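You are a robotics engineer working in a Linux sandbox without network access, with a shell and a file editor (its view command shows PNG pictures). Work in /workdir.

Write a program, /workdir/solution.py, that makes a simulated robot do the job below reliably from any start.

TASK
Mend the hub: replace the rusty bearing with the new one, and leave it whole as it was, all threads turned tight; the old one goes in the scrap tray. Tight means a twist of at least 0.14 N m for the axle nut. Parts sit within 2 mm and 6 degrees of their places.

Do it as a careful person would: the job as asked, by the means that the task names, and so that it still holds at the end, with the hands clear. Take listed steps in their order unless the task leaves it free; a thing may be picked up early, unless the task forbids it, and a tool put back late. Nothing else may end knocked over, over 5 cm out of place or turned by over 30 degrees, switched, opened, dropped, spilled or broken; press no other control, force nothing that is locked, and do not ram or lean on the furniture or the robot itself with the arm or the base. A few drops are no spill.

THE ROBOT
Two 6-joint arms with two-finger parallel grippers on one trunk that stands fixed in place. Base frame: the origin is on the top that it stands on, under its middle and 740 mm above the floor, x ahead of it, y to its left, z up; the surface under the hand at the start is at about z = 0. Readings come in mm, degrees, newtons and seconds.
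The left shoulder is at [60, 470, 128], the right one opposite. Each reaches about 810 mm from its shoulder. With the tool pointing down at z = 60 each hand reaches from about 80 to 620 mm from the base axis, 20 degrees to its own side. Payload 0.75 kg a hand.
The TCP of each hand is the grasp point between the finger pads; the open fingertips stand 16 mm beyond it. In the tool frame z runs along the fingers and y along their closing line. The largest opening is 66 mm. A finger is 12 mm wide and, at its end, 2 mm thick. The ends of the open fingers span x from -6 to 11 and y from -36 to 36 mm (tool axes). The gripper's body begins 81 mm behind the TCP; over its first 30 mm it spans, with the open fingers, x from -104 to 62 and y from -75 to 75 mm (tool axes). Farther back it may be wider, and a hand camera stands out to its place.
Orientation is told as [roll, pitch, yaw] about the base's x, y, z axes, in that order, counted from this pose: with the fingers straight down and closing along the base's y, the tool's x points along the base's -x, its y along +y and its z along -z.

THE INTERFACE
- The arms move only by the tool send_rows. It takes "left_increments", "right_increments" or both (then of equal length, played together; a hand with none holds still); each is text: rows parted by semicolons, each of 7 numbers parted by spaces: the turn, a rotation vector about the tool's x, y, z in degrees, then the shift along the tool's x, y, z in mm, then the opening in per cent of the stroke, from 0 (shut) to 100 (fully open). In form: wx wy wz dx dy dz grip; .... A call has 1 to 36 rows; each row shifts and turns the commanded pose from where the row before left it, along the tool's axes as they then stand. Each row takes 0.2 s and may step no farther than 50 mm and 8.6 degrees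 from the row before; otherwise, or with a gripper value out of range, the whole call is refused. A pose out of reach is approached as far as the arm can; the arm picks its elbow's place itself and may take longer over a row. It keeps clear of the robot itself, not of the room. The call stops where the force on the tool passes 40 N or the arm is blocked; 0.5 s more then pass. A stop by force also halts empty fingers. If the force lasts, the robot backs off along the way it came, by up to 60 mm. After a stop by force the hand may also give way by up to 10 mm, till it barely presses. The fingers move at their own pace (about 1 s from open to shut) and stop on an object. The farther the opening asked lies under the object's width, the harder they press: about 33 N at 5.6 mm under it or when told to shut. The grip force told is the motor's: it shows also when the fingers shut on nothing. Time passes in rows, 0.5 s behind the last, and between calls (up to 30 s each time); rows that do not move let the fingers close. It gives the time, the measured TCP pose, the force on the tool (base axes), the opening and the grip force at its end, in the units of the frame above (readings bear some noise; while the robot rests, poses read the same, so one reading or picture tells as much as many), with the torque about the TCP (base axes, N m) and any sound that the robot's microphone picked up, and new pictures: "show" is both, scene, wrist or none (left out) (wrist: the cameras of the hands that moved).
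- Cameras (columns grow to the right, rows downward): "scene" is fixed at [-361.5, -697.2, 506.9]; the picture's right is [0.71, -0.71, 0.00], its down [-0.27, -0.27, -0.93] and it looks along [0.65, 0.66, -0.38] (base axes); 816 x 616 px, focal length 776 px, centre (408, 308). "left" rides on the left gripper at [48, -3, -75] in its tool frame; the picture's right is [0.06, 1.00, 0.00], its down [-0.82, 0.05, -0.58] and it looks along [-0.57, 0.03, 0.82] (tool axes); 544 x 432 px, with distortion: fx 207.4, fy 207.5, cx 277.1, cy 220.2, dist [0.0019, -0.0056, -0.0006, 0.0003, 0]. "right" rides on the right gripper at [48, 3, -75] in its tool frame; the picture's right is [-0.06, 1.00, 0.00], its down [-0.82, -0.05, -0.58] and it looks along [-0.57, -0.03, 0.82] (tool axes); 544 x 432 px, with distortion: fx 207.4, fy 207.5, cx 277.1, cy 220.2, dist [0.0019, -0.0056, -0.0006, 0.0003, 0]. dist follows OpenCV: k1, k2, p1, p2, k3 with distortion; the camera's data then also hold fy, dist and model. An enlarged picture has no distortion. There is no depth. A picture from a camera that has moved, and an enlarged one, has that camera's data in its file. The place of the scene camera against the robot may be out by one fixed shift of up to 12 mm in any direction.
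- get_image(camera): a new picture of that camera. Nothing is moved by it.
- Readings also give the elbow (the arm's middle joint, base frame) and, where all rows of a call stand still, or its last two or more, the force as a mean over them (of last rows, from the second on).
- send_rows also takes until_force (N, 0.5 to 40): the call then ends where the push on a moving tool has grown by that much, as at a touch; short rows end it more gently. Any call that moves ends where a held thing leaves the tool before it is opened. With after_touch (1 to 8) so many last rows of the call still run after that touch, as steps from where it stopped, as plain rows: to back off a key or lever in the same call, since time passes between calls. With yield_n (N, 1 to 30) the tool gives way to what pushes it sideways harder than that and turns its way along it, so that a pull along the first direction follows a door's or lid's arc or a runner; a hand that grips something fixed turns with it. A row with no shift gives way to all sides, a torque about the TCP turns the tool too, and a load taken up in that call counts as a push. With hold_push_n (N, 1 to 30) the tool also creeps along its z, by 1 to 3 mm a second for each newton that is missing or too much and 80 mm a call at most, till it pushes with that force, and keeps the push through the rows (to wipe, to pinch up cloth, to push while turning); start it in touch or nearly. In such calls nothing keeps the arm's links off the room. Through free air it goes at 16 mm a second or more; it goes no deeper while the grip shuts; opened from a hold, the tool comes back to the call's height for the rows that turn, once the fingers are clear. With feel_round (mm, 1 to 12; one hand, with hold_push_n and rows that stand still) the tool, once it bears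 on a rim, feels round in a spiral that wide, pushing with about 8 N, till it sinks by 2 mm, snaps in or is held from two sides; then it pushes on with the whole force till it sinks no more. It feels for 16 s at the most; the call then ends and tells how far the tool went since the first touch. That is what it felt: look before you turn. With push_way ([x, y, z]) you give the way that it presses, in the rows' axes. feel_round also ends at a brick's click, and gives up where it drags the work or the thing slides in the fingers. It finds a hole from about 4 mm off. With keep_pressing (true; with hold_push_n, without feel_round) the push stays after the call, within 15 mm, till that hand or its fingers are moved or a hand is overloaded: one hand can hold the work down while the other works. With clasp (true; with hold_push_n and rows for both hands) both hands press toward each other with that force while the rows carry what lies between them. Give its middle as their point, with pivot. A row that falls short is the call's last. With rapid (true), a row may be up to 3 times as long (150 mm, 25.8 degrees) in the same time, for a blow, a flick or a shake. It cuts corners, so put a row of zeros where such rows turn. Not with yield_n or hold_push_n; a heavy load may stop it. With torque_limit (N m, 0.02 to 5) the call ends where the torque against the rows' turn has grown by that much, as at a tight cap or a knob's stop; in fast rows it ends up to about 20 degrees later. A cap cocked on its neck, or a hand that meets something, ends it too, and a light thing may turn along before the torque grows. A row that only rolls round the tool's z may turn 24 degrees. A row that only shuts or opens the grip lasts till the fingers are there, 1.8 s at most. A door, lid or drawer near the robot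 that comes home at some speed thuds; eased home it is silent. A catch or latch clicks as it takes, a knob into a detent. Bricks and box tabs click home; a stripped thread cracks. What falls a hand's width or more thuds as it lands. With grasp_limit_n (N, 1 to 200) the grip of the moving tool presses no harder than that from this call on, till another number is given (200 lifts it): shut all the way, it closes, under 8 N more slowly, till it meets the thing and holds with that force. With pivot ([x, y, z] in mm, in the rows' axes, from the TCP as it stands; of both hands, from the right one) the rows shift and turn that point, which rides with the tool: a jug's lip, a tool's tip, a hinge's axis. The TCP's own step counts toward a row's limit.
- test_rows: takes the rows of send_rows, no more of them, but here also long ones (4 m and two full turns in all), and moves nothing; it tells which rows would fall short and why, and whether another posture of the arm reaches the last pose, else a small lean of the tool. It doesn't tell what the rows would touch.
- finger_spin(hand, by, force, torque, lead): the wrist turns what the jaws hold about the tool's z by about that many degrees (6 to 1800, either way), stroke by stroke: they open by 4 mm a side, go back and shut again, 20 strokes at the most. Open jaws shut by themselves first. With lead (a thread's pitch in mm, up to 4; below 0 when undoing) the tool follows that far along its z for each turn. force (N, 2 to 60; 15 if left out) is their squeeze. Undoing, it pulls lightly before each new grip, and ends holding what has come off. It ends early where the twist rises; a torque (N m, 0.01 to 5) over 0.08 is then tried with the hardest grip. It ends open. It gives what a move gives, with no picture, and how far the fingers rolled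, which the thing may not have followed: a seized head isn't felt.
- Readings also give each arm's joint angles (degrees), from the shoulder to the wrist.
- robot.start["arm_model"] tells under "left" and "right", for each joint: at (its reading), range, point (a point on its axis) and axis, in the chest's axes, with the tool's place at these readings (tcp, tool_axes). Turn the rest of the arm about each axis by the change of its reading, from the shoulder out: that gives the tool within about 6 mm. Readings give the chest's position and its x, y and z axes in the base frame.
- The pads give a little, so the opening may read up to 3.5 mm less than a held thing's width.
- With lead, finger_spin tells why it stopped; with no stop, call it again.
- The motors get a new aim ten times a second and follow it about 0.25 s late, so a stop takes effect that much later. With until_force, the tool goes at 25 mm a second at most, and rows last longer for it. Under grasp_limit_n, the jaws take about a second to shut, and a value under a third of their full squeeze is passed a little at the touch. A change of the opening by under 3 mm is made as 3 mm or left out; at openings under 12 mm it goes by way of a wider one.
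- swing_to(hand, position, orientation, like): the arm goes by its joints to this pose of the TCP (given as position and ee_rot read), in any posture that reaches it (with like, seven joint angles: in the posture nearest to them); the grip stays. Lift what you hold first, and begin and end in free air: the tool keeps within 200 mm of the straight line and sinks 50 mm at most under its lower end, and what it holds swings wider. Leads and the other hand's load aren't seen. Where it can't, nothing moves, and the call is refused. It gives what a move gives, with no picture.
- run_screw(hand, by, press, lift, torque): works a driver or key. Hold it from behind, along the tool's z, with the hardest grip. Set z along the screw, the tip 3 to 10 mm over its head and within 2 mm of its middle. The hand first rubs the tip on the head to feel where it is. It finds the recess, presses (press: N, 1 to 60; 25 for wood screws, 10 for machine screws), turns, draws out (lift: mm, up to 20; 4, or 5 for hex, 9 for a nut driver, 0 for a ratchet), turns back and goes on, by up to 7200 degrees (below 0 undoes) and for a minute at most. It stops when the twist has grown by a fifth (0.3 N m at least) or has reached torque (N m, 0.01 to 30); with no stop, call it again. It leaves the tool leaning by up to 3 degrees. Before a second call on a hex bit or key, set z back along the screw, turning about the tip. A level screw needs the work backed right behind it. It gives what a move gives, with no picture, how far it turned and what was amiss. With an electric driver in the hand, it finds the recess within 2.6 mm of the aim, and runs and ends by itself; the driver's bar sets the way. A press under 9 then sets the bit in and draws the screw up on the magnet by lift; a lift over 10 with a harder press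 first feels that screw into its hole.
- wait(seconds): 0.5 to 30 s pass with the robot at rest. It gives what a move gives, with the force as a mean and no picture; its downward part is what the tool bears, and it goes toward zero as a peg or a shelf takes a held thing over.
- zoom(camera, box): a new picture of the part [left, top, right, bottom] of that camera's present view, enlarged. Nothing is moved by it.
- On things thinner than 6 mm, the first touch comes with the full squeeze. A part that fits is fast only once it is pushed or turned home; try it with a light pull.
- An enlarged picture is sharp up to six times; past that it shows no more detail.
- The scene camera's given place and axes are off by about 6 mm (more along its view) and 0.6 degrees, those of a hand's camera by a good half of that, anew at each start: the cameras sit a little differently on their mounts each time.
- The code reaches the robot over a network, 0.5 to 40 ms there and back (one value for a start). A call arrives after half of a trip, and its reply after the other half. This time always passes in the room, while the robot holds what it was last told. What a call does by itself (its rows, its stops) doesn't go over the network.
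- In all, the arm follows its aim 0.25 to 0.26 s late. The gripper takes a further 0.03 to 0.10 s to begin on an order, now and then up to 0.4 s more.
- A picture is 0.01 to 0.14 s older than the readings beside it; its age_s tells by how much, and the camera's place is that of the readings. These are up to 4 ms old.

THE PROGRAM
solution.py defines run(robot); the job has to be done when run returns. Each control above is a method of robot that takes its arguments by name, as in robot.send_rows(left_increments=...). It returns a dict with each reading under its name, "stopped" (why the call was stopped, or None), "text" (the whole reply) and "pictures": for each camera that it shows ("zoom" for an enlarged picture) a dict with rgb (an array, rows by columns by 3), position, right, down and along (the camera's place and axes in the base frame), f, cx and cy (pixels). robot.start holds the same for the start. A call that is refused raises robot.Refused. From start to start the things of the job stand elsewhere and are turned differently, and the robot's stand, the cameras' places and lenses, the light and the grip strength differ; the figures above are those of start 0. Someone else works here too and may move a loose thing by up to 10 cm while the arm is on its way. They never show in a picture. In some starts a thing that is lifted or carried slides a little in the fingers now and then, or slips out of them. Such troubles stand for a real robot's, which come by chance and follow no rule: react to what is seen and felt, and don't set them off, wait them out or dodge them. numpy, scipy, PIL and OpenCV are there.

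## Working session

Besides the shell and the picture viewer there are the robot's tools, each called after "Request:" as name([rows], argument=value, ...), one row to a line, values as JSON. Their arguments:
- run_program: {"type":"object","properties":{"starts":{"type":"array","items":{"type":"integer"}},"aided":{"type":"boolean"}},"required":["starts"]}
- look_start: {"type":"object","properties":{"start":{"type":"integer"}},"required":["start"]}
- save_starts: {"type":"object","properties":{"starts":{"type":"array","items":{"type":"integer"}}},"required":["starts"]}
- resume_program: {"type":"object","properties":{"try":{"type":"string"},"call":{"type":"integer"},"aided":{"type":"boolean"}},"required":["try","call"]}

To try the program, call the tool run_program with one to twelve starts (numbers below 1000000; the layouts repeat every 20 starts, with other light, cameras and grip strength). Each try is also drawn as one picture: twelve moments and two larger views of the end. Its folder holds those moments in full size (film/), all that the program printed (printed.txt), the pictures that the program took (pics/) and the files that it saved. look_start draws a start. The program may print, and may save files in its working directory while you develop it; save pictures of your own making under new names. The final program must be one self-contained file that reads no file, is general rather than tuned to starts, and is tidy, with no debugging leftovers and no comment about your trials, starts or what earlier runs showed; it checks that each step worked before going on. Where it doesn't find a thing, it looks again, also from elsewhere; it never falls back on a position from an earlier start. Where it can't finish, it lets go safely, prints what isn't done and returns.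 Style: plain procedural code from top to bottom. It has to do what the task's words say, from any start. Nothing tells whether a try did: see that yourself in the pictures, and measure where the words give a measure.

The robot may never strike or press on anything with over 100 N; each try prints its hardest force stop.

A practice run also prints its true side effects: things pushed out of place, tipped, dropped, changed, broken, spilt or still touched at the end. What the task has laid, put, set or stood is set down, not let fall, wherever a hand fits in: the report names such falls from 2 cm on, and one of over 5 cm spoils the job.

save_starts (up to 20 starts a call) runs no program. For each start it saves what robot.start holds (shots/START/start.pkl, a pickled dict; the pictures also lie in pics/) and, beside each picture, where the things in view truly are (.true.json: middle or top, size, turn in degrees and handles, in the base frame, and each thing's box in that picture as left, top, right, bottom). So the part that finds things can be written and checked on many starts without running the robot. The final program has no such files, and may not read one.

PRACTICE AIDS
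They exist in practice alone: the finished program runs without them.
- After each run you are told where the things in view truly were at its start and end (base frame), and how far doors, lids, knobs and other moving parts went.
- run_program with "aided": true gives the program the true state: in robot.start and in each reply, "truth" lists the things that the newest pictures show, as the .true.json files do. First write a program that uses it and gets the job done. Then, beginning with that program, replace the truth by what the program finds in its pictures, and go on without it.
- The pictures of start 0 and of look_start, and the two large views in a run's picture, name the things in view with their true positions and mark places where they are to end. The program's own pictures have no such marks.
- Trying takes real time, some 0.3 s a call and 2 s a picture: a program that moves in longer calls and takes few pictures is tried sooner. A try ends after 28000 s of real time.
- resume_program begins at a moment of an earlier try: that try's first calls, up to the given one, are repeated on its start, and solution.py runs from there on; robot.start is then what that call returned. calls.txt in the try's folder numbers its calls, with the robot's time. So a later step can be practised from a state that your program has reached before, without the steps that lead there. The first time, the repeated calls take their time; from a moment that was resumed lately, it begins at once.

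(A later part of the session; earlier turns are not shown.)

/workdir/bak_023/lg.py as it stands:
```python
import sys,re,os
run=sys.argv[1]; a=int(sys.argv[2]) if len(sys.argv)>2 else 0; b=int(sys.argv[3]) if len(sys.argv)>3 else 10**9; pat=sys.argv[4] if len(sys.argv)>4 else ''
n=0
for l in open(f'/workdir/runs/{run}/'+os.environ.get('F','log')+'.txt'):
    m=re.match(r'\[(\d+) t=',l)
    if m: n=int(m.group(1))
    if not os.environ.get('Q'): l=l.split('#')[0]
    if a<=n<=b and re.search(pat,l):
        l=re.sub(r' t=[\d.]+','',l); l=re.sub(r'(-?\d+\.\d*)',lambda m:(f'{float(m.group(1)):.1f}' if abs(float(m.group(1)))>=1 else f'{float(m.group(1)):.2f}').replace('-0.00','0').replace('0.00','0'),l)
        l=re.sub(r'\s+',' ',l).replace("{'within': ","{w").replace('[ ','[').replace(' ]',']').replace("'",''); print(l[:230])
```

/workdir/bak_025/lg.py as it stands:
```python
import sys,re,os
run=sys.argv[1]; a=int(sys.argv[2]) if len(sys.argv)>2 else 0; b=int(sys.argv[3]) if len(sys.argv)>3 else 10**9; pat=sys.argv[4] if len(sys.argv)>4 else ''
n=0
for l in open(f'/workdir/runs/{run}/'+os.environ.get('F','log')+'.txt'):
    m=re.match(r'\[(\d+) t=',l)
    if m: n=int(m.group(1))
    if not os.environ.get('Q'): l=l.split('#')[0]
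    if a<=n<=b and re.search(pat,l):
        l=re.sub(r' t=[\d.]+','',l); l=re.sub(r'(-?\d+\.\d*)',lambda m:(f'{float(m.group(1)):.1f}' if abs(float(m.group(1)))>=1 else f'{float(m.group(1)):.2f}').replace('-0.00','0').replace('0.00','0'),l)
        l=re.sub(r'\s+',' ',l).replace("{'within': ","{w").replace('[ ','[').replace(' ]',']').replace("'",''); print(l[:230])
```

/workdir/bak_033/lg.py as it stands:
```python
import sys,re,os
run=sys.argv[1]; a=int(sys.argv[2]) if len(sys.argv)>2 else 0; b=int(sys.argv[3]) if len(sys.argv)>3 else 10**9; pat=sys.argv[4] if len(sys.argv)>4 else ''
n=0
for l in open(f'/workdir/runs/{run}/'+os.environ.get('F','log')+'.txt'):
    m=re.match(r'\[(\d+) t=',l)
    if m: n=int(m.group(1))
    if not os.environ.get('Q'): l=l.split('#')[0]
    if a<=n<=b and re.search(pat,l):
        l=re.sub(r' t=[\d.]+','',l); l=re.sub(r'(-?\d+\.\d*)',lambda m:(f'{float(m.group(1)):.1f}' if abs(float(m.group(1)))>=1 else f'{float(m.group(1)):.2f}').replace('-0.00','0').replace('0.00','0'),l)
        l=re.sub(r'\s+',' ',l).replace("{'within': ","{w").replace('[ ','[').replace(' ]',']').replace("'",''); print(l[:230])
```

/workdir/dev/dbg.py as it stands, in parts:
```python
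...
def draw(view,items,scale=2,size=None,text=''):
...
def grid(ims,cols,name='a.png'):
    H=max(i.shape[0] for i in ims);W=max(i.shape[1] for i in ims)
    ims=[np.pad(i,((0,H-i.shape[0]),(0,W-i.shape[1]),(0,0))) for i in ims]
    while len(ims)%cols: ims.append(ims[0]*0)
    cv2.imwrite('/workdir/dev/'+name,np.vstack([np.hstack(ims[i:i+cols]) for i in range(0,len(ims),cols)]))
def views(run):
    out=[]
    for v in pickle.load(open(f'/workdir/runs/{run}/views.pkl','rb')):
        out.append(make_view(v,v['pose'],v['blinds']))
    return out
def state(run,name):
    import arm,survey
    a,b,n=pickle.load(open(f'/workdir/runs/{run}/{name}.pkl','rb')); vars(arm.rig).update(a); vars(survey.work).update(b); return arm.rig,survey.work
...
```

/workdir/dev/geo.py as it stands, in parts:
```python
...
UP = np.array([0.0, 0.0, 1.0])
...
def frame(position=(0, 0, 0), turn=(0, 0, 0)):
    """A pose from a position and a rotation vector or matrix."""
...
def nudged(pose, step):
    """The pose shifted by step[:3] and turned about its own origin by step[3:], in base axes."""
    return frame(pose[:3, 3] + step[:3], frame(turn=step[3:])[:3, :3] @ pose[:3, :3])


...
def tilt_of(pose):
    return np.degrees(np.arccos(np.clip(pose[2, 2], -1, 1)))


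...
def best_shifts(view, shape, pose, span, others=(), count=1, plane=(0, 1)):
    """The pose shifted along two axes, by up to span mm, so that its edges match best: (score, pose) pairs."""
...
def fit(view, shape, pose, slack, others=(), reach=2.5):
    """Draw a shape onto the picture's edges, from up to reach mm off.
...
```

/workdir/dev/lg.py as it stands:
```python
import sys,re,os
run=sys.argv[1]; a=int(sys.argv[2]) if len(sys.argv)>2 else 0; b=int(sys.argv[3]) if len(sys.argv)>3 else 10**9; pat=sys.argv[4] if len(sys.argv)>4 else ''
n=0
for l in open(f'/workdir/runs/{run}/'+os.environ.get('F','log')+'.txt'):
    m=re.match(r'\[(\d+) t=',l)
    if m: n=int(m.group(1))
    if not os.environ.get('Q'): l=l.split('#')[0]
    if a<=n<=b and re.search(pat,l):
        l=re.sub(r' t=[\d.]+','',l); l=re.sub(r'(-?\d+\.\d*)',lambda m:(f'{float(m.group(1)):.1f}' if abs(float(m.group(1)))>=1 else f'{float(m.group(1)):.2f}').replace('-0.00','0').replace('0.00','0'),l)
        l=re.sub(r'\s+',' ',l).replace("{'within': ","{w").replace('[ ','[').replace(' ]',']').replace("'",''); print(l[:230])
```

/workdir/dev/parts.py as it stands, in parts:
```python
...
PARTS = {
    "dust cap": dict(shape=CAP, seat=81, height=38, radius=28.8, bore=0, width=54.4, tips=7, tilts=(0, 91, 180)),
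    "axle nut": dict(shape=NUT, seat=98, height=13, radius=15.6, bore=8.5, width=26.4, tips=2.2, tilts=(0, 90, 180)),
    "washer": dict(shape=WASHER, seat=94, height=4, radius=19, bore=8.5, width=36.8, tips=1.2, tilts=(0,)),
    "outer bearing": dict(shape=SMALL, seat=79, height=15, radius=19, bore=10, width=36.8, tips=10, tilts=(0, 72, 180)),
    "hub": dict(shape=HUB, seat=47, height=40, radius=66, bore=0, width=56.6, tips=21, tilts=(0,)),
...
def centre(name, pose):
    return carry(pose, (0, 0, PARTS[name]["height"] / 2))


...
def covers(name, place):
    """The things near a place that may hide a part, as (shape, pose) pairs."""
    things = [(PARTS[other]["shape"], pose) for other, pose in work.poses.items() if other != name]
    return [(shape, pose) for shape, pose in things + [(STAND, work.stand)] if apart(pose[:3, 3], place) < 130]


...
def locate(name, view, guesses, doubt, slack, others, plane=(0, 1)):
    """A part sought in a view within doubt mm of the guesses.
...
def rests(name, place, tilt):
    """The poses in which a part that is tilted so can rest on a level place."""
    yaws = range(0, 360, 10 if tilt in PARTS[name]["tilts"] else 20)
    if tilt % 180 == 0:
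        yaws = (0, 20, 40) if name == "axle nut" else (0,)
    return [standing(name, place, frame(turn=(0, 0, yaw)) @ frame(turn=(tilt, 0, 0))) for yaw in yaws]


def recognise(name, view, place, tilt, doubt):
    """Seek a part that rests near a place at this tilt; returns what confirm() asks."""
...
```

Request:
run_program(starts=[362,365,370,373,375,376,381,384], aided=true)

```text
start 362: the program ran to its end; ended at 1299 s after 1160 calls; force stops 0; side effects: none; picture: runs/034_start362/film.png
truly, at the start (base frame, mm): new bearing middle [140.0, -231.0, 8.0], turned -54.0 degrees; trailer hub middle [175.0, -100.0, 67.0], turned -90.0 degrees; dust cap middle [175.0, -100.0, 100.0], turned -90.0 degrees; scrap tray top [205.0, 130.0, 4.0], turned -90.0 degrees; leaflet middle [473.0, -102.0, 133.0], turned -96.0 degrees; fuse holder middle [270.0, 645.0, 10.0], turned -90.0 degrees; pushrod middle [280.0, -640.0, 42.0], turned -90.0 degrees; pushrod middle [280.0, -680.0, 42.0], turned -90.0 degrees
truly, at the end (base frame, mm): trailer hub middle [175.0, -100.0, 67.0], turned 0.0 degrees; dust cap middle [175.0, -100.0, 100.0], turned -24.0 degrees; rusty bearing middle [206.0, 112.0, 12.0], turned -88.0 degrees; scrap tray top [206.0, 130.0, 4.0], turned -90.0 degrees; scrap tray middle [206.0, 130.0, 14.0], turned -90.0 degrees; leaflet middle [473.0, -102.0, 133.0], turned -96.0 degrees; fuse holder middle [270.0, 645.0, 10.0], turned -90.0 degrees
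[225] INJECTED at r=25 /thrus 175 -100 96 t0 y-85
[616] INJECTED at r=110 /small 76 -241 11 t171 y80
[657] it lay awkwardly and has to  /small 144 -309 8 t180 y-16
[706] it lay awkwardly and has to  /small 113 -290 8 t0 y-65
[783] INJECTED at r=48 /thrus 127 -173 9 t157 y-111
[832] it had to be gripped anew /thrus 50 -163 2 t180 y12
[1035] INJECTED at r=111 /dust  230 -158 25 t14 y106
[1087] it had to be gripped anew /dust  41 -156 19 t0 y-10
[1160]  /dust  175 -100 100 t0 y-24

start 365: the program ran to its end; ended at 1506 s after 1335 calls; force stops 0; side effects: none; picture: runs/034_start365/film.png
truly, at the start (base frame, mm): new bearing middle [221.0, -214.0, 8.0], turned -7.0 degrees; trailer hub middle [175.0, -100.0, 67.0], turned -90.0 degrees; dust cap middle [175.0, -100.0, 100.0], turned -90.0 degrees; scrap tray top [205.0, 130.0, 4.0], turned -90.0 degrees; fuse holder middle [270.0, 645.0, 10.0], turned -90.0 degrees; leaflet middle [434.0, -36.0, 133.0], turned -100.0 degrees; pushrod middle [280.0, -640.0, 42.0], turned -90.0 degrees; pushrod middle [280.0, -680.0, 42.0], turned -90.0 degrees
truly, at the end (base frame, mm): trailer hub middle [175.0, -100.0, 67.0], turned -89.0 degrees; dust cap middle [175.0, -100.0, 100.0], turned -95.0 degrees; rusty bearing middle [202.0, 112.0, 12.0], turned -87.0 degrees; scrap tray top [205.0, 130.0, 4.0], turned -90.0 degrees; leaflet middle [434.0, -36.0, 133.0], turned -100.0 degrees; scrap tray middle [205.0, 130.0, 14.0], turned -90.0 degrees; fuse holder middle [270.0, 645.0, 10.0], turned -90.0 degrees
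[74] INJECTED at r=106 /dust  29 -252 19 t180 y-132
[122] it lay awkwardly and has to  /dust  120 -293 28 t91 y72
[175] it lay awkwardly and has to  /dust  252 -400 19 t0 y-135
[324] INJECTED at r=68 /axle  181 -155 69 t0 y108
[453] INJECTED at r=41 /small 175 -100 94 t7 y-93
[636] INJECTED at r=18 /rusty 175 -100 60 t6 y-88
[736] INJECTED at r=78 /new b 202 -228 8 t0 y136
[897] INJECTED at r=81 /small 101 -180 8 t0 y-87
[927] there is no room to stand it /small 101 -181 30 t1 y-85
[1073] INJECTED at r=100 /axle  165 -229 7 t0 y148
[1209] INJECTED at r=86 /dust  181 -367 19 t0 y98
[1258] it had to be gripped anew /dust  52 -174 19 t0 y-127
[1335]  /dust  175 -100 100 t0 y-95

start 370: the program ran to its end; ended at 714 s after 367 calls; force stops 0; side effects: none; picture: runs/034_start370/film.png
truly, at the start (base frame, mm): new bearing middle [186.0, -289.0, 8.0], turned -83.0 degrees; trailer hub middle [175.0, -100.0, 67.0], turned -90.0 degrees; dust cap middle [175.0, -100.0, 100.0], turned -90.0 degrees; scrap tray top [205.0, 130.0, 4.0], turned -90.0 degrees; fuse holder middle [270.0, 645.0, 10.0], turned -90.0 degrees; leaflet middle [515.0, -175.0, 133.0], turned -70.0 degrees; pushrod middle [280.0, -640.0, 42.0], turned -90.0 degrees
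truly, at the end (base frame, mm): new bearing middle [186.0, -289.0, 8.0], turned -83.0 degrees; trailer hub middle [175.0, -100.0, 67.0], turned -90.0 degrees; dust cap middle [184.0, -101.0, 102.0], turned -89.0 degrees; scrap tray top [205.0, 130.0, 4.0], turned -90.0 degrees; leaflet middle [515.0, -175.0, 133.0], turned -70.0 degrees; fuse holder middle [270.0, 645.0, 10.0], turned -90.0 degrees; scrap tray middle [205.0, 130.0, 14.0], turned -90.0 degrees
[71] INJECTED at r=22 /dust  184 -101 102 t13 y-89
[105] the fingers cannot get at it /dust  184 -101 102 t13 y-89
[174] it cannot be found /dust  184 -101 102 t13 y-89
[231] it cannot be found /dust  184 -101 102 t13 y-89
[266] the fingers cannot get at it /dust  184 -101 102 t13 y-89
[324] it cannot be found /dust  184 -101 102 t13 y-89
[363] the fingers cannot get at it /dust  184 -101 102 t13 y-89
LOST dust cap

start 373: the program ran to its end; ended at 1354 s after 1179 calls; force stops 0; side effects: none; picture: runs/034_start373/film.png
truly, at the start (base frame, mm): new bearing middle [204.0, -242.0, 8.0], turned 25.0 degrees; trailer hub middle [175.0, -100.0, 67.0], turned -90.0 degrees; dust cap middle [175.0, -100.0, 100.0], turned -90.0 degrees; scrap tray top [205.0, 130.0, 4.0], turned -90.0 degrees; fuse holder middle [270.0, 645.0, 10.0], turned -90.0 degrees; pushrod middle [280.0, -640.0, 42.0], turned -90.0 degrees; leaflet middle [428.0, -9.0, 133.0], turned -81.0 degrees; pushrod middle [280.0, -680.0, 42.0], turned -90.0 degrees
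truly, at the end (base frame, mm): new bearing middle [204.0, -242.0, 8.0], turned 25.0 degrees; trailer hub middle [20.0, -160.0, 20.0], turned -142.0 degrees; small bearing middle [249.0, -367.0, 17.0], turned 156.0 degrees; thrust washer middle [130.0, -231.0, 2.0], turned 69.0 degrees; rusty bearing middle [205.0, 114.0, 12.0], turned 129.0 degrees; scrap tray top [205.0, 134.0, 4.0], turned -91.0 degrees; scrap tray middle [205.0, 134.0, 14.0], turned -91.0 degrees; leaflet middle [428.0, -9.0, 133.0], turned -81.0 degrees; fuse holder middle [270.0, 645.0, 10.0], turned -90.0 degrees
[74] INJECTED at r=102 /dust  102 -274 19 t180 y98
[123] it lay awkwardly and has to  /dust  75 -276 28 t91 y-95
[157] it cannot be found /dust  75 -280 28 t91 y-95
[188] it cannot be found /dust  75 -280 28 t91 y-95
[224] it cannot be found /dust  75 -280 28 t91 y-95
[249] the fingers cannot get at it /dust  75 -280 28 t91 y-95
[304] it lay awkwardly and has to  /dust  258 -393 19 t0 y-19
LOST dust cap
[404] INJECTED at r=35 /axle  160 -209 7 t180 y-110
[481] it lay awkwardly and has to  /axle  143 -317 7 t180 y-1
[530] it lay awkwardly and has to  /axle  240 -372 15 t53 y-43
[546] the fingers cannot get at it /axle  240 -372 15 t53 y-43
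[575] it cannot be found /axle  240 -372 15 t53 y-43
[594] the fingers cannot get at it /axle  240 -372 15 t53 y-43
[613] the fingers cannot get at it /axle  240 -372 15 t53 y-43
LOST axle nut
[651] INJECTED at r=55 /thrus 166 -147 64 t0 y-15
[740] INJECTED at r=72 /small 202 -153 79 t59 y-74
[788] it lay awkwardly and has to  /small 243 -357 16 t37 y169
[816] the fingers cannot get at it /small 243 -357 16 t37 y169
[850] it cannot be found /small 243 -357 16 t37 y169
[882] it cannot be found /small 243 -357 16 t37 y169
[903] the fingers cannot get at it /small 243 -357 16 t37 y169
[937] it cannot be found /small 243 -357 16 t37 y169
LOST outer bearing
[1072] INJECTED at r=81 /rusty 178 -51 18 t0 y-88
[1122] it lay awkwardly and has to  /rusty 272 -337 8 t0 y85

start 375: the program ran to its end; ended at 485 s after 421 calls; force stops 0; side effects: none; picture: runs/034_start375/film.png
truly, at the start (base frame, mm): new bearing middle [226.0, -296.0, 8.0], turned -104.0 degrees; trailer hub middle [175.0, -150.0, 67.0], turned -90.0 degrees; dust cap middle [175.0, -150.0, 100.0], turned -90.0 degrees; scrap tray top [205.0, 80.0, 4.0], turned -90.0 degrees; fuse holder middle [270.0, 595.0, 10.0], turned -90.0 degrees; pushrod middle [280.0, -690.0, 42.0], turned -90.0 degrees; pushrod middle [280.0, -730.0, 42.0], turned -90.0 degrees; pushrod middle [280.0, -770.0, 42.0], turned -90.0 degrees; pushrod holder middle [280.0, -790.0, 16.0], turned -90.0 degrees; pushrod middle [280.0, -810.0, 42.0], turned -90.0 degrees
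truly, at the end (base frame, mm): new bearing middle [226.0, -296.0, 8.0], turned -104.0 degrees; trailer hub middle [175.0, -150.0, 67.0], turned -90.0 degrees; small bearing middle [175.0, -150.0, 87.0], turned -90.0 degrees; thrust washer middle [178.0, -147.0, 107.0], turned 20.0 degrees; dust cap middle [294.0, -228.0, 19.0], turned 83.0 degrees; scrap tray top [205.0, 80.0, 4.0], turned -90.0 degrees; fuse holder middle [270.0, 595.0, 10.0], turned -90.0 degrees; scrap tray middle [205.0, 80.0, 14.0], turned -90.0 degrees
[76] INJECTED at r=119 /dust  263 -187 19 t0 y174
[258] INJECTED at r=16 /thrus 178 -147 107 t35 y20
[298] it cannot be found /thrus 178 -147 107 t35 y20
[337] it cannot be found /thrus 178 -147 107 t35 y20
[359] it is not where it was /thrus 178 -147 107 t35 y20
[376] the fingers cannot get at it /thrus 178 -147 107 t35 y20
[398] the fingers cannot get at it /thrus 178 -147 107 t35 y20
[417] the fingers cannot get at it /thrus 178 -147 107 t35 y20
LOST washer

start 376: the program ran to its end; ended at 1447 s after 1247 calls; force stops 0; side effects: none; picture: runs/034_start376/film.png
truly, at the start (base frame, mm): new bearing middle [148.0, -237.0, 8.0], turned -134.0 degrees; trailer hub middle [175.0, -100.0, 67.0], turned -90.0 degrees; dust cap middle [175.0, -100.0, 100.0], turned -90.0 degrees; scrap tray top [205.0, 130.0, 4.0], turned -90.0 degrees; fuse holder middle [270.0, 645.0, 10.0], turned -90.0 degrees; leaflet middle [557.0, -70.0, 133.0], turned -84.0 degrees; pushrod middle [280.0, -640.0, 42.0], turned -90.0 degrees
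truly, at the end (base frame, mm): trailer hub middle [176.0, -99.0, 67.0], turned -90.0 degrees; dust cap middle [176.0, -99.0, 100.0], turned -19.0 degrees; rusty bearing middle [206.0, 116.0, 12.0], turned 48.0 degrees; scrap tray top [205.0, 136.0, 4.0], turned -90.0 degrees; scrap tray middle [205.0, 136.0, 14.0], turned -90.0 degrees; fuse holder middle [270.0, 645.0, 10.0], turned -90.0 degrees; leaflet middle [557.0, -70.0, 133.0], turned -84.0 degrees
[74] INJECTED at r=113 /dust  7 -204 19 t180 y-161
[123] it lay awkwardly and has to  /dust  293 -288 28 t91 y156
[172] it lay awkwardly and has to  /dust  274 -320 19 t0 y-174
[365] INJECTED at r=116 /thrus 79 -132 2 t0 y-44
[452] INJECTED at r=72 /small 175 -99 125 t0 y-89
[494] it lay awkwardly and has to  /small 298 -329 12 t166 y70
[538] it lay awkwardly and has to  /small 284 -348 8 t0 y-133
[710] INJECTED at r=46 /rusty 206 47 8 t180 y60
[772] it lay awkwardly and has to  /rusty 234 -371 10 t180 y-1
[971] INJECTED at r=60 /small 80 -204 8 t0 y-110
[1247]  /dust  176 -99 100 t0 y-19

start 381: the program ran to its end; ended at 1439 s after 1217 calls; force stops 0; side effects: rusty bearing was dropped, not set down; picture: runs/034_start381/film.png
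truly, at the start (base frame, mm): new bearing middle [13.0, -137.0, 8.0], turned -58.0 degrees; trailer hub middle [125.0, -100.0, 67.0], turned -90.0 degrees; dust cap middle [125.0, -100.0, 100.0], turned -90.0 degrees; scrap tray top [155.0, 130.0, 4.0], turned -90.0 degrees; pushrod middle [230.0, -640.0, 42.0], turned -90.0 degrees; fuse holder middle [220.0, 645.0, 10.0], turned -90.0 degrees; pushrod middle [230.0, -680.0, 42.0], turned -90.0 degrees; pushrod middle [230.0, -720.0, 42.0], turned -90.0 degrees; leaflet middle [490.0, -62.0, 133.0], turned -87.0 degrees; rocker arm middle [116.0, -670.0, 8.0], turned -90.0 degrees
truly, at the end (base frame, mm): trailer hub middle [125.0, -99.0, 67.0], turned 179.0 degrees; dust cap middle [125.0, -99.0, 100.0], turned 145.0 degrees; rusty bearing middle [69.0, 101.0, 8.0], turned 145.0 degrees; scrap tray top [155.0, 130.0, 4.0], turned -90.0 degrees; scrap tray middle [155.0, 130.0, 14.0], turned -90.0 degrees; fuse holder middle [220.0, 645.0, 10.0], turned -90.0 degrees; leaflet middle [490.0, -62.0, 133.0], turned -87.0 degrees
[181] INJECTED at r=99 /axle  223 -237 7 t0 y1
[261] INJECTED at r=109 /thrus 47 -163 5 t170 y156
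[310] it lay awkwardly and has to  /thrus 273 -282 2 t180 y-153
[390] INJECTED at r=87 /small 125 -100 87 t0 y-90
[417] the fingers did not get hold /small 125 -100 87 t0 y-90
[602] INJECTED at r=34 /rusty 69 101 8 t180 y145
[633] it cannot be found /rusty 69 101 8 t180 y145
[663] it cannot be found /rusty 69 101 8 t180 y145
[695] it cannot be found /rusty 69 101 8 t180 y145
[726] it cannot be found /rusty 69 101 8 t180 y145
[1097] INJECTED at r=74 /dust  92 -331 19 t0 y-98
[1153] it had to be gripped anew /dust  116 -242 19 t0 y144
[1217]  /dust  125 -99 100 t0 y145

start 384: the program ran to its end; ended at 1471 s after 1300 calls; force stops 0; side effects: none; picture: runs/034_start384/film.png
truly, at the start (base frame, mm): new bearing middle [79.0, -324.0, 8.0], turned 51.0 degrees; trailer hub middle [175.0, -100.0, 67.0], turned -90.0 degrees; dust cap middle [175.0, -100.0, 100.0], turned -90.0 degrees; scrap tray top [205.0, 130.0, 4.0], turned -90.0 degrees; fuse holder middle [270.0, 645.0, 10.0], turned -90.0 degrees; pushrod middle [280.0, -640.0, 42.0], turned -90.0 degrees; leaflet middle [567.0, -127.0, 133.0], turned -92.0 degrees; pushrod middle [280.0, -680.0, 42.0], turned -90.0 degrees; pushrod middle [280.0, -720.0, 42.0], turned -90.0 degrees
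truly, at the end (base frame, mm): trailer hub middle [176.0, -100.0, 67.0], turned -90.0 degrees; dust cap middle [176.0, -100.0, 100.0], turned 110.0 degrees; rusty bearing middle [203.0, 114.0, 12.0], turned -89.0 degrees; scrap tray top [206.0, 132.0, 4.0], turned -90.0 degrees; scrap tray middle [206.0, 132.0, 14.0], turned -90.0 degrees; fuse holder middle [270.0, 645.0, 10.0], turned -90.0 degrees; leaflet middle [567.0, -127.0, 133.0], turned -92.0 degrees
[178] INJECTED at r=113 /axle  88 -153 7 t180 y-179
[235] it lay awkwardly and has to  /axle  322 -279 14 t90 y-24
[281] it lay awkwardly and has to  /axle  315 -276 7 t0 y-52
[355] INJECTED at r=70 /thrus 70 -141 2 t180 y-119
[618] INJECTED at r=30 /new b 30 -229 8 t0 y103
[651] INJECTED at r=100 /new b 101 -176 8 t0 y95
[695] it lay awkwardly and has to  /new b 316 -336 8 t0 y62
[948] INJECTED at r=83 /axle  170 -198 7 t180 y180
[989] it lay awkwardly and has to  /axle  312 -273 7 t179 y-53
[1037] it lay awkwardly and has to  /axle  319 -280 14 t90 y-22
[1085] it lay awkwardly and has to  /axle  312 -280 7 t0 y-112
[1202] it slipped out of the finger /axle  175 -100 105 t0 y-33
[1300]  /dust  176 -100 100 t0 y110
```

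```bash
cd /workdir/dev; echo 370; python lg.py 034_start370 72 180 'seek_on|identify|confirm|PRINT|perched|locate \(dust cap, \{\}, \[1[01]\]' | cut -c1-60,150-230 | head -24; echo 375; python lg.py 034_start375 259 377 'seek_on|identify|confirm|PRINT|measure' | cut -c1-200| head -30; echo 373;  python lg.py 034_start373 124 190 'identify|confirm|PRINT|strangers|recognise \(dust' | cut -c1-200| head -30; echo 381; python lg.py 034_start381 602 760 'identify|confirm' | cut -c1-200| head -30
```

```text
370
[77] locate (dust cap, {}, [10], 14, (4, 4, 2, 8, 8, 3), (.,
[77] seek_on_spindle (dust cap) -> False 
[79] perched . -> ([213.2 -93.8 63.7]) 
[81] identify (dust cap, [213.2 -93.8 63.7], 25) -> False 
[83] identify (dust cap, [185.1 -75.9 0], 25) -> False 
[85] perched . -> ([218.7 -115.0 63.7]) 
[87] identify (dust cap, [218.7 -115.0 63.7], 25) -> False 
[89] identify (dust cap, [212.2 -29.4 0], 25) -> False 
[91] perched . -> ([216.6 -99.8 63.7]) 
[95] confirm ({}, 1.2, 0.75, dust cap, [160.9 -77.0 27.2 -0.
[95] confirm ({}, 0.82, 0.75, dust cap, [157.0 -71.3 7.2 -1.
[95] confirm ({}, 0.49, 0.75, dust cap, [146.1 -70.6 36.4 -55]) 
[95] confirm ({}, 0.14, 0.75, dust cap, [146.9 -83.9 42.2 -13]) 
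[95] identify (dust cap, [163.5 -55.6 0], 25) -> False 
[97] identify (dust cap, [148.8 3.2 0], 25) -> False 
[99] perched . -> ([216.1 -121.0 63.7]) 
[103] confirm ({}, 2.1, 0.75, dust cap, [205.4 -86.1 27.3 47) 
[103] confirm ({}, 1.9, 1, dust cap, [206.2 -88.1 28.8 -51.1 118.9]) 
[103] confirm ({}, 1.9, 1, dust cap, [206.2 -88.1 28.8 -51.1 118.9]) 
[103] confirm ({}, 0.80, 0.75, dust cap, [225.7 -93.6 7.2 -1]) 
[103] confirm ({}, 0.35, 0.75, dust cap, [220.7 -86.3 44.3 -
[103] identify (dust cap, [248.0 -70.2 0], 25) -> True 
[105] PRINT dust cap: the fingers cannot get at it /dust 184
[112] locate (dust cap, {}, [10], 14, (4, 4, 2, 8, 8, 3), (.
375
[264] measure (hub, 3) -> True 
[265] seek_on_spindle (washer) -> False 
[275] confirm ({}, 0.70, 0.75, washer, [205.7 -164.4 82.5 -46.8 28.6 -121.3], (4, 4, 2, 6, 6, 6)) -> (1.1, washer, [198.9 -159.7 82.2 -46.6 27.6 -120.6]) 
[275] confirm ({}, 0.58, 1, new bearing, [191.3 -146.7 63.7 0.02 0.01 -0.03], (4, 4, 1, 0.40, 0.40, 6)) -> (1.8, new bearing, [192.8 -149.7 63.7 0.04 0.01 -0.58]) 
[275] confirm ({}, 0.42, 0.75, washer, [193.0 -166.0 74.3 -23.5 26.0 -139.3], (4, 4, 2, 6, 6, 6)) -> (1.2, washer, [191.5 -160.8 74.0 -21.7 25.3 -139.8]) 
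[275] confirm ({}, 0.29, 0.75, washer, [197.1 -165.0 79.0 -37.5 22.4 -120.5], (4, 4, 2, 6, 6, 6)) -> (1.2, washer, [194.2 -158.5 78.7 -38.1 19.1 -118.2]) 
[275] identify (washer, [218.0 -150.4 63.7], 25) -> False 
[279] confirm ({}, 1.7, 0.75, washer, [242.8 -121.7 17.9 52.2 15.5 106.0], (4, 4, 2, 6, 6, 6)) -> (0, washer, [242.5 -127.7 17.9 52.2 15.5 106.0]) 
[279] identify (washer, [260.8 -141.0 0], 25) -> False 
[285] confirm ({}, 2.3, 1, new bearing, [232.2 -299.9 -0.08 0.17 -0.27 0.06], (4, 4, 1, 0.40, 0.40, 6)) -> (5.9, new bearing, [233.1 -300.8 -0.13 0.29 0 2.7]) 
[285] identify (washer, [230.0 -295.2 0], 25) -> False 
[298] PRINT washer: it cannot be found /thrus 178 -147 107 t35 y20 
[312] confirm ({}, 0.84, 1, new bearing, [191.2 -146.2 63.7 0.02 0.01 -0.13], (4, 4, 1, 0.40, 0.40, 6)) -> (2.2, new bearing, [192.6 -148.9 63.7 0.04 0.01 1.1]) 
[312] confirm ({}, 0.64, 0.75, washer, [205.2 -164.6 83.0 -46.0 30.0 -122.9], (4, 4, 2, 6, 6, 6)) -> (1.1, washer, [199.0 -158.9 82.1 -46.6 26.6 -119.7]) 
[312] confirm ({}, 0.47, 0.75, washer, [197.1 -164.2 78.9 -38.5 21.4 -119.5], (4, 4, 2, 6, 6, 6)) -> (1.3, washer, [194.6 -158.3 78.8 -39.3 18.6 -117.3]) 
[312] confirm ({}, 0.34, 0.75, washer, [193.1 -165.3 74.4 -24.6 25.5 -138.6], (4, 4, 2, 6, 6, 6)) -> (1.2, washer, [191.8 -160.7 74.1 -22.9 24.8 -139.2]) 
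[312] identify (washer, [218.2 -149.7 63.7], 25) -> False 
[316] confirm ({}, 1.8, 0.75, washer, [243.9 -126.3 17.9 53.4 12.4 102.8], (4, 4, 2, 6, 6, 6)) -> (0, washer, [244.8 -132.3 17.9 53.4 12.4 102.8]) 
[316] identify (washer, [261.4 -142.0 0], 25) -> False 
[322] confirm ({}, 2.3, 1, new bearing, [233.6 -300.1 -0.35 0.17 -0.30 -1.7], (4, 4, 1, 0.40, 0.40, 6)) -> (6.9, new bearing, [232.8 -301.1 -0.28 0.27 -0.02 -0.35]) 
[322] identify (washer, [230.9 -298.4 0], 25) -> False 
[330] identify (washer, [332.2 -204.3 0], 25) -> False 
[337] PRINT washer: it cannot be found /thrus 178 -147 107 t35 y20 
[349] identify (washer, [217.3 -148.7 63.7], 25) -> False 
[353] confirm ({}, 1.7, 0.75, washer, [241.7 -118.0 18.0 51.8 17.8 108.2], (4, 4, 2, 6, 6, 6)) -> (1.9, washer, [242.4 -119.5 18.2 50.9 24.1 114.5]) 
[353] identify (washer, [259.7 -139.3 0], 25) -> True 
[359] measure (washer, 8) -> False 
[359] PRINT washer: it is not where it was /thrus 178 -147 107 t35 y20 
[365] measure (hub, 3) -> True 
[366] seek_on_spindle (washer) -> False 
373
[129] strangers . -> ([72.3 -276.8 0], [72.1 -272.7 0]) 
[131] recognise (dust cap, {}, [72.1 -272.7 0], 0, 25) -> (-4.8, 1, dust cap, [74.9 -273.1 -0.59 0 -0.15 0.65], (4, 4, 1, 0.40, 0.40, 6)) 
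[131] recognise (dust cap, {}, [72.1 -272.7 0], 91, 25) -> (-0.42, 1, dust cap, [53.5 -271.7 26.7 -56.8 7.3 82.7], (4, 4, 1, 0.40, 0.40, 6)) 
[131] recognise (dust cap, {}, [72.1 -272.7 0], 180, 25) -> (-4.8, 1, dust cap, [72.1 -275.7 37.7 -0.02 0 -0.79], (4, 4, 1, 0.40, 0.40, 6)) 
[131] identify (dust cap, [72.1 -272.7 0], 25) -> False 
[133] strangers . -> ([66.8 -275.0 0], [68.0 -270.9 0]) 
[135] strangers . -> () 
[137] recognise (dust cap, {}, [208.0 -101.9 63.7], 0, 25) -> (-2.7, 1, dust cap, [182.4 -78.2 64.1 0 -0.01 -2.0], (4, 4, 1, 0.40, 0.40, 6)) 
[137] recognise (dust cap, {}, [208.0 -101.9 63.7], 91, 25) -> (-0.27, 1, dust cap, [166.7 -78.0 92.0 -56.0 12.2 77.8], (4, 4, 1, 0.40, 0.40, 6)) 
[137] recognise (dust cap, {}, [208.0 -101.9 63.7], 180, 25) -> (-3.0, 1, dust cap, [185.1 -81.5 101.8 0.02 -0.01 0.57], (4, 4, 1, 0.40, 0.40, 6)) 
[137] recognise (dust cap, {}, [208.0 -101.9 63.7], 15, 25) -> (-2.0, 0.75, dust cap, [176.2 -81.4 72.7 17.4 -6.7 60.5], (4, 4, 2, 6, 6, 6)) 
[137] recognise (dust cap, {}, [208.0 -101.9 63.7], 34, 25) -> (-1.8, 0.75, dust cap, [195.6 -84.5 80.9 -30.1 -6.4 -78.7], (4, 4, 2, 6, 6, 6)) 
[137] recognise (dust cap, {}, [208.0 -101.9 63.7], 53, 25) -> (-1.6, 0.75, dust cap, [184.6 -101.9 86.1 45.3 6.1 98.0], (4, 4, 2, 6, 6, 6)) 
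[137] recognise (dust cap, {}, [208.0 -101.9 63.7], 72, 25) -> (-1.1, 0.75, dust cap, [199.3 -94.3 88.2 -47.6 28.5 -120.3], (4, 4, 2, 6, 6, 6)) 
[137] recognise (dust cap, {}, [208.0 -101.9 63.7], 91, 25) -> (-0.27, 1, dust cap, [166.7 -78.0 92.0 -56.0 12.2 77.8], (4, 4, 1, 0.40, 0.40, 6)) 
[137] recognise (dust cap, {}, [208.0 -101.9 63.7], 110, 25) -> (-1.0, 0.75, dust cap, [177.5 -72.4 97.7 -20.3 49.6 21.9], (4, 4, 2, 6, 6, 6)) 
[137] recognise (dust cap, {}, [208.0 -101.9 63.7], 129, 25) -> (-2.3, 0.75, dust cap, [172.3 -90.1 104.9 -39.9 -21.7 119.9], (4, 4, 2, 6, 6, 6)) 
[137] recognise (dust cap, {}, [208.0 -101.9 63.7], 148, 25) -> (-2.0, 0.75, dust cap, [180.1 -90.2 105.4 -7.4 -22.9 158.6], (4, 4, 2, 6, 6, 6)) 
[137] recognise (dust cap, {}, [208.0 -101.9 63.7], 167, 25) -> (-1.7, 0.75, dust cap, [178.5 -87.3 104.2 -16.3 -5.4 102.3], (4, 4, 2, 6, 6, 6)) 
[137] recognise (dust cap, {}, [208.0 -101.9 87.0], 0, 25) -> (-3.5, 1, dust cap, [183.3 -94.4 87.0 0 -0.14 0.36], (4, 4, 1, 0.40, 0.40, 6)) 
[137] identify (dust cap, [208.0 -101.9 63.7], 25) -> False 
[139] strangers . -> ([72.5 -270.2 0], [72.3 -266.6 0]) 
[141] strangers . -> () 
[143] strangers . -> ([241.1 -75.1 0]) 
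[145] recognise (dust cap, {}, [241.1 -75.1 0], 0, 25) -> (-3.9, 1, dust cap, [225.2 -87.4 0 -0.01 0.03 0.62], (4, 4, 1, 0.40, 0.40, 6)) 
[145] recognise (dust cap, {}, [241.1 -75.1 0], 91, 25) -> (1.7, 1, dust cap, [197.6 -83.1 28.8 -56.2 -11.3 101.4], (4, 4, 1, 0.40, 0.40, 6)) 
[145] recognise (dust cap, {}, [241.1 -75.1 0], 180, 25) -> (-4.2, 1, dust cap, [232.7 -95.9 38.0 0 0 -0.63], (4, 4, 1, 0.40, 0.40, 6)) 
[145] recognise (dust cap, {}, [241.1 -75.1 0], 15, 25) -> (-1.1, 0.75, dust cap, [221.9 -84.2 7.4 -12.3 -7.2 -60.6], (4, 4, 2, 6, 6, 6)) 
[145] recognise (dust cap, {}, [241.1 -75.1 0], 34, 25) -> (-1.8, 0.75, dust cap, [222.7 -88.0 15.6 -20.1 23.6 -139.7], (4, 4, 2, 6, 6, 6)) 
[145] recognise (dust cap, {}, [241.1 -75.1 0], 53, 25) -> (-1.9, 0.75, dust cap, [226.3 -90.3 22.8 -33.8 32.9 -136.5], (4, 4, 2, 6, 6, 6)) 
381
[615] confirm ({}, 6.3, 1, dust cap, [99.2 -265.9 -2.4 0 -0.18 4.0], (4, 4, 1, 0.40, 0.40, 6)) -> (12.9, dust cap, [99.0 -266.2 -2.6 0.34 -0.29 4.6]) 
[615] identify (rusty bearing, [98.3 -277.7 0], 25) -> False 
[641] confirm ({}, 2.4, 0.75, rusty bearing, [106.1 175.1 24.9 -56.8 -1.6 -88.2], (4, 4, 2, 6, 6, 6)) -> (0, rusty bearing, [105.2 179.3 24.2 -57.0 -3.1 -86.8]) 
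[641] confirm ({}, 1.9, 0.75, rusty bearing, [115.2 92.5 27.6 0.16 53.4 -0.13], (4, 4, 2, 6, 6, 6)) -> (0, rusty bearing, [114.1 90.6 27.5 0.22 54.9 -0.22]) 
[641] confirm ({}, 0.91, 1, rusty bearing, [195.9 117.7 27.1 54.5 0.90 -89.0], (4, 4, 1, 0.40, 0.40, 6)) -> (0, rusty bearing, [194.7 111.8 27.1 54.5 0.51 -89.5]) 
[641] confirm ({}, 0.32, 0.75, rusty bearing, [106.8 100.0 25.3 -57.1 -2.7 -87.2], (4, 4, 2, 6, 6, 6)) -> (0, rusty bearing, [107.9 98.2 25.9 -57.1 -3.7 -86.3]) 
[641] identify (rusty bearing, [145.4 133.9 4.0], 50) -> False 
[671] confirm ({}, 2.4, 0.75, rusty bearing, [106.4 176.0 24.6 -56.8 -1.5 -88.2], (4, 4, 2, 6, 6, 6)) -> (0, rusty bearing, [105.4 170.0 24.3 -56.9 -1.6 -88.2]) 
[671] confirm ({}, 0.78, 0.75, rusty bearing, [89.4 167.0 26.6 -56.9 -1.0 91.1], (4, 4, 2, 6, 6, 6)) -> (0, rusty bearing, [90.8 161.1 26.2 -57.0 -0.84 90.9]) 
[671] identify (rusty bearing, [145.4 133.9 4.0], 50) -> False 
[703] confirm ({}, 2.3, 0.75, rusty bearing, [106.2 175.3 24.9 -56.8 -1.5 -88.2], (4, 4, 2, 6, 6, 6)) -> (0, rusty bearing, [105.2 169.9 24.7 -56.9 -2.6 -87.2]) 
[703] confirm ({}, 0.88, 0.75, rusty bearing, [89.2 161.1 26.8 -56.8 -1.2 91.1], (4, 4, 2, 6, 6, 6)) -> (0, rusty bearing, [91.1 165.9 27.2 -57.0 -2.1 92.1]) 
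[703] confirm ({}, 0.17, 0.75, rusty bearing, [194.5 115.6 27.4 54.5 -5.4 -96.0], (4, 4, 2, 6, 6, 6)) -> (0, rusty bearing, [194.1 120.2 27.5 53.8 -1.0 -92.0]) 
[703] confirm ({}, 0.07, 0.75, rusty bearing, [177.3 182.5 21.6 46.2 15.7 112.1], (4, 4, 2, 6, 6, 6)) -> (0, rusty bearing, [177.3 182.5 21.6 46.2 15.7 112.1]) 
[703] identify (rusty bearing, [145.4 133.9 4.0], 50) -> False 
[734] confirm ({}, 2.3, 0.75, rusty bearing, [105.8 175.2 24.6 -56.8 -1.6 -88.2], (4, 4, 2, 6, 6, 6)) -> (2.3, rusty bearing, [105.6 168.9 24.4 -56.9 -2.0 -87.7]) 
[734] confirm ({}, 1.6, 0.75, rusty bearing, [91.0 172.8 27.3 -56.8 -1.6 91.8], (4, 4, 2, 6, 6, 6)) -> (0, rusty bearing, [90.2 169.2 26.9 -56.8 -1.1 91.3]) 
[734] confirm ({}, 0.58, 0.75, rusty bearing, [89.2 161.1 27.3 -56.9 -0.73 90.7], (4, 4, 2, 6, 6, 6)) -> (0.94, rusty bearing, [90.9 159.1 27.5 -57.0 -0.51 90.5]) 
[734] identify (rusty bearing, [145.4 133.9 4.0], 50) -> True 
```

```bash
cd /workdir/dev; cat > v28.py <<'E'
import re,glob,sys,numpy as np
from dbg import views
W={'dust cap':'dust cap','axle nut':'axle nut','washer':'thrust washer','outer bearing':'small bearing','hub':'trailer hub','new bearing':'new bearing','rusty bearing':'rusty bearing'}
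for d in sorted(glob.glob('/workdir/runs/'+sys.argv[1]+'_*')):
    V=views(d.split('/')[-1]); best={}
    for l in open(d+'/log.txt'):
        m=re.match(r'\[(\d+) t=[\d.]+\] confirm \(\{\}, ([-\d.]+), ([\d.]+).*-> \(([-\d.]+), ([a-z ]+), \[(.*)\]\)',l)
        if m:
            n=int(m[1]); e=(float(m[4]),float(m[2]),m[5],np.array(m[6].split(),float))
            if e[0]>best.get(n,(0,))[0]: best[n]=e
    out=[]
    for n,e in best.items():
        t=[v for v in V if v['call']<=n][-1]['truth'].get(W[e[2]])
        ok=t is not None and np.hypot(*(np.array(t['centre'])[:2]-e[3][:2]))<(26 if e[2]=='dust cap' else 16)
        out.append(f"{e[2][:4]}{'' if ok else '!'} {e[0]:.1f}")
    print(d[-3:],' | '.join(out))
E
python v28.py 034; cat > v29.py <<'E'
from dbg import *
from job import *
ims=[]
for run,calls in (('034_start373',(131,)),('034_start370',(77,103)),('034_start375',(265,)),('034_start381',(732,734))):
    for v in views(run):
        if v['call'] in calls: ims.append(cv2.resize(draw(v,[],1,text=run+' '+str(v['call'])),(480,381)))
grid(ims,3)
E
python v29.py
```

```text
362 new  7.3 | oute 4.9 | oute 7.0 | oute 9.8 | wash 6.7 | wash 6.4 | dust 8.0 | dust 12.4
365 new  7.2 | dust 9.6 | dust 9.3 | dust 14.8 | axle 9.3 | new  6.9 | oute 8.5 | oute 9.0 | axle 9.8 | dust 15.0 | dust 12.9
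370 new  5.3 | dust! 4.0 | dust! 1.3 | dust! 2.5 | dust! 1.1 | dust! 4.1
373 new  8.0 | dust 9.3 | dust! 2.1 | dust 8.0 | axle 13.9 | axle 13.5 | axle! 2.2 | axle! 2.0 | axle! 2.0 | wash 8.2 | oute 4.4 | oute! 3.1 | oute! 2.5 | rust 7.8 | rust 8.8
375 new  6.5 | dust 12.4 | new ! 1.8 | new  5.9 | new ! 2.2 | new  6.9 | wash! 1.9 | wash! 1.6 | wash! 1.6 | wash! 2.0
376 new  8.0 | dust 8.7 | dust 9.0 | dust 14.4 | wash 6.4 | oute! 7.0 | oute 6.2 | oute 10.3 | rust! 10.8 | rust 12.3 | dust 13.8 | oute 9.1
381 new  4.6 | axle 9.4 | wash 6.1 | wash 7.5 | oute! 9.1 | oute! 9.9 | dust 12.9 | rust! 2.3 | dust 14.7 | dust 15.5
384 new  5.8 | axle 12.3 | axle 6.1 | axle 7.7 | wash 6.7 | new  6.9 | new  6.0 | new  5.3 | axle 13.3 | axle 11.8 | axle 7.5 | axle 7.6
```

View /workdir/dev/a.png

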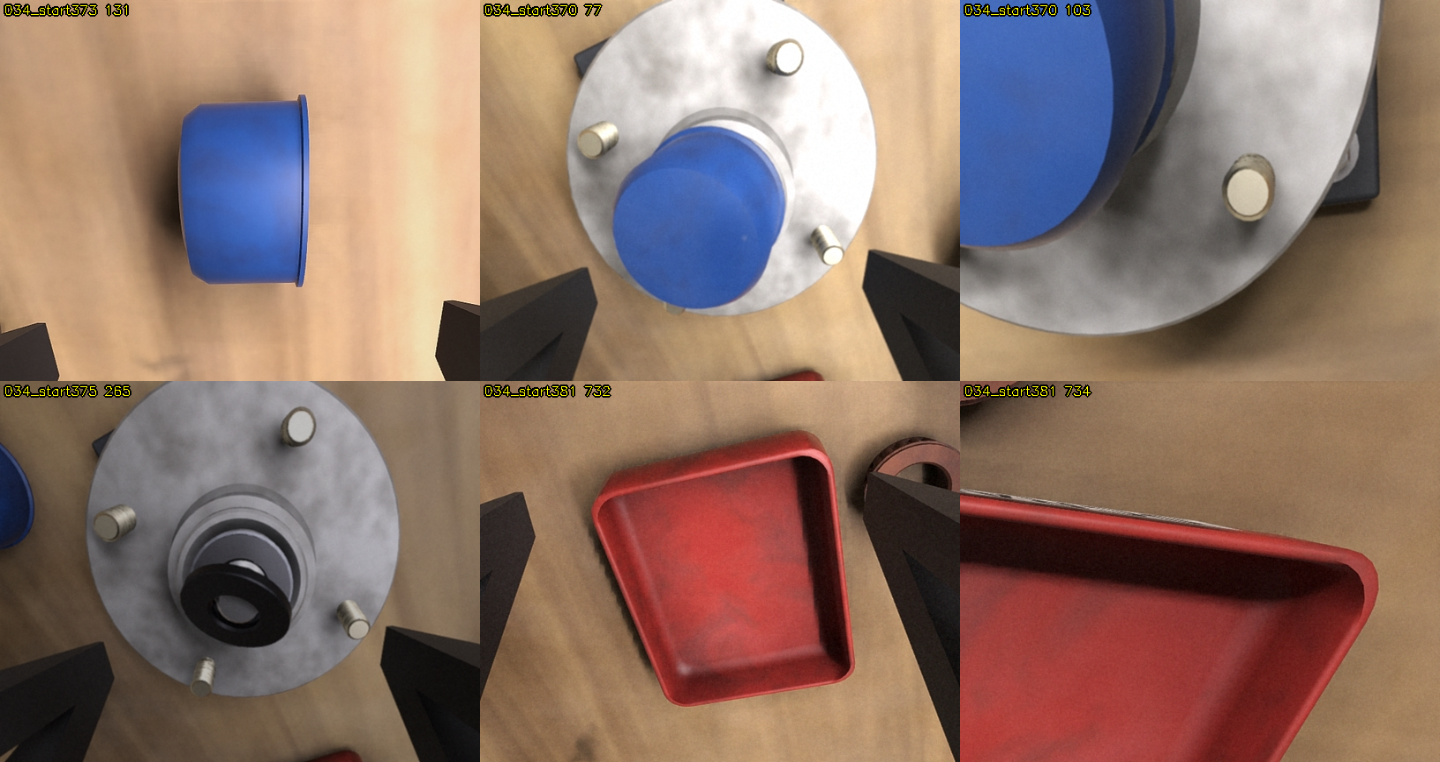

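```bash
cd /workdir/dev; cat > v30.py <<'E'
from dbg import *
from job import *
run='034_start373'; state(run,'s0'); work.poses.pop('dust cap')
v=[v for v in views(run) if v['call']==131][0]
print(v['truth']['dust cap'])
place=np.array([72.1,-272.7,0]); G=rests('dust cap',place,91); R=[]
for k,g in enumerate(G):
    for s,p in best_shifts(v,CAP,g,25,(),2):
        q,share,n=fit(v,CAP,p,[4,4,1,.4,.4,6],(),reach=2.75); R.append((s,k*10,centre('dust cap',p)[:2],share,n,q))
R.sort(key=lambda e:-e[0])
for i,r in enumerate(R):
    if i<6 or r[3]>.4: print(i,f'{r[0]:.2f}',r[1:5])
b=max(R,key=lambda e:e[3]); 
grid([draw(v,[(CAP,R[0][5])],1.3),draw(v,[(CAP,b[5])],1.3)],2)
E
python v30.py
```

```text
{'name': 'dust cap', 'centre': [75.0, -280.0, 28.0], 'size': [56.0, 56.0, 38.0], 'yaw': -95.0, 'tilt': 91, 'foot_top_z': [-11.0, 67.0]}
0 0.56 (90, array([  72.1 , -273.95]), np.float64(0.40601503759398494), 133)
1 0.52 (80, array([  73.35, -273.95]), np.float64(0.39849624060150374), 133)
2 0.52 (260, array([  72.1, -275.2]), np.float64(0.3233082706766917), 133)
3 0.52 (270, array([  70.85, -275.2 ]), np.float64(0.3007518796992481), 133)
4 0.43 (250, array([  74.6, -275.2]), np.float64(0.22556390977443608), 133)
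5 0.41 (100, array([  73.35, -276.45]), np.float64(0.18045112781954886), 133)
```

View /workdir/dev/a.png

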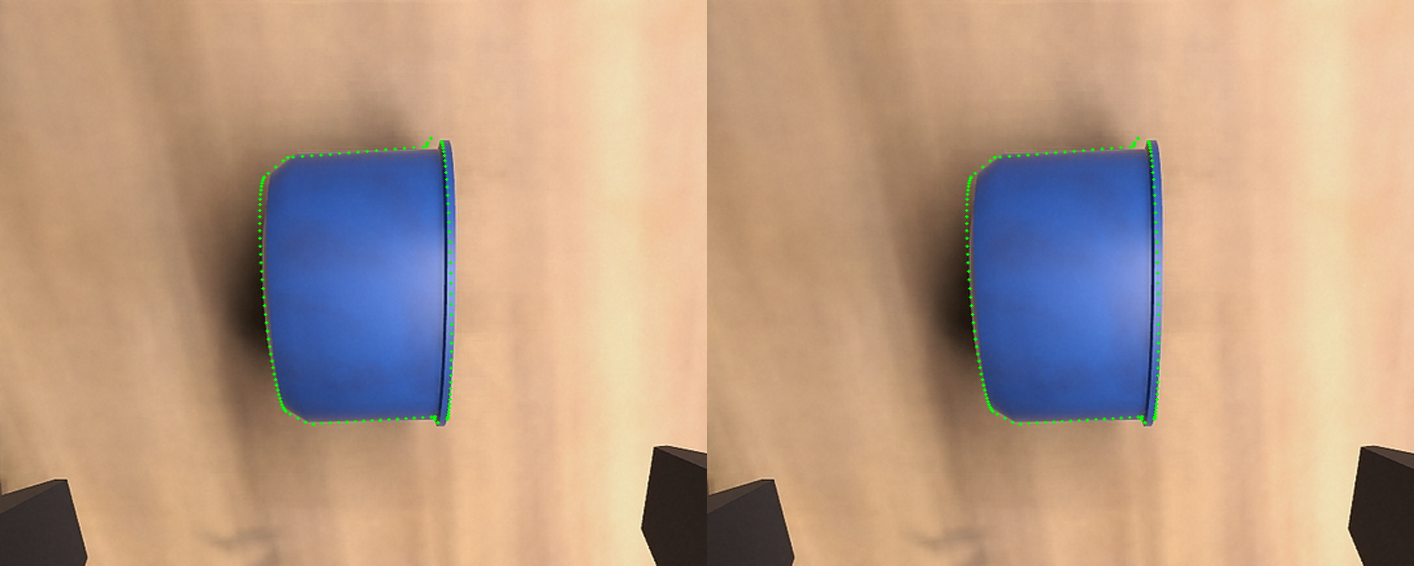

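```bash
cd /workdir/dev; cat > v31.py <<'E'
from dbg import *
from job import *
import time
run='034_start373'; state(run,'s0'); work.poses.pop('dust cap')
v=[v for v in views(run) if v['call']==131][0]
place=np.array([72.1,-272.7,0]); m,w,n,p,sl=recognise('dust cap',v,place,91,25); print(m)
G=[nudged(p,np.array([0,0,0,0,0,a])) for a in (-4,0,4)]
q,s,m=locate('dust cap',v,G,4,sl,()); print(s,m); ims=[draw(v,[(CAP,q)],.9)]
for run,st,name,call in (('034_start370','s0','dust cap',77),('034_start375','s2','washer',265)):
    state(run,st); work.poses.pop(name); v=[v for v in views(run) if v['call']==call][0]
    foot=np.r_[work.axis,0]; part=PARTS[name]; t=time.time()
    H={'dust cap':[100,105],'washer':[101,107]}[name]
    G=[frame(foot+h*UP,(0,0,yaw))@frame(turn=(tilt,0,0))@frame((0,0,-part['height']/2)) for h in H for tilt in (14,32) for yaw in range(0,360,30)]
    q,s,m=locate(name,v,G,12,[4,4,3,8,8,3],covers(name,foot)); print(s,m,centre(name,q),tilt_of(q),time.time()-t)
    q,s,m=locate(name,v,[q],3,[4,4,3,8,8,3],covers(name,foot)); print(s,m,centre(name,q),tilt_of(q),work.axis)
    ims.append(draw(v,[(part['shape'],q)],.9))
grid(ims,3)
E
python v31.py
```

```text
-0.5072593321716106
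0.9398496240601504 5.649221451449642
0.7311320754716981 4.093344805670933 [ 190.44 -105.14  101.81] 13.927591151635777 2.1671228408813477
0.7203791469194313 3.9274839696367385 [ 190.45 -105.14  101.8 ] 13.90709117307947 [ 181.4  -104.49]
0.8690476190476191 3.8406348681534657 [ 185.92 -150.49  107.1 ] 33.684738908582645 0.8114666938781738
0.8690476190476191 3.8406348681534657 [ 185.91 -150.5   107.13] 33.73891761995423 [ 183.28 -152.84]
```

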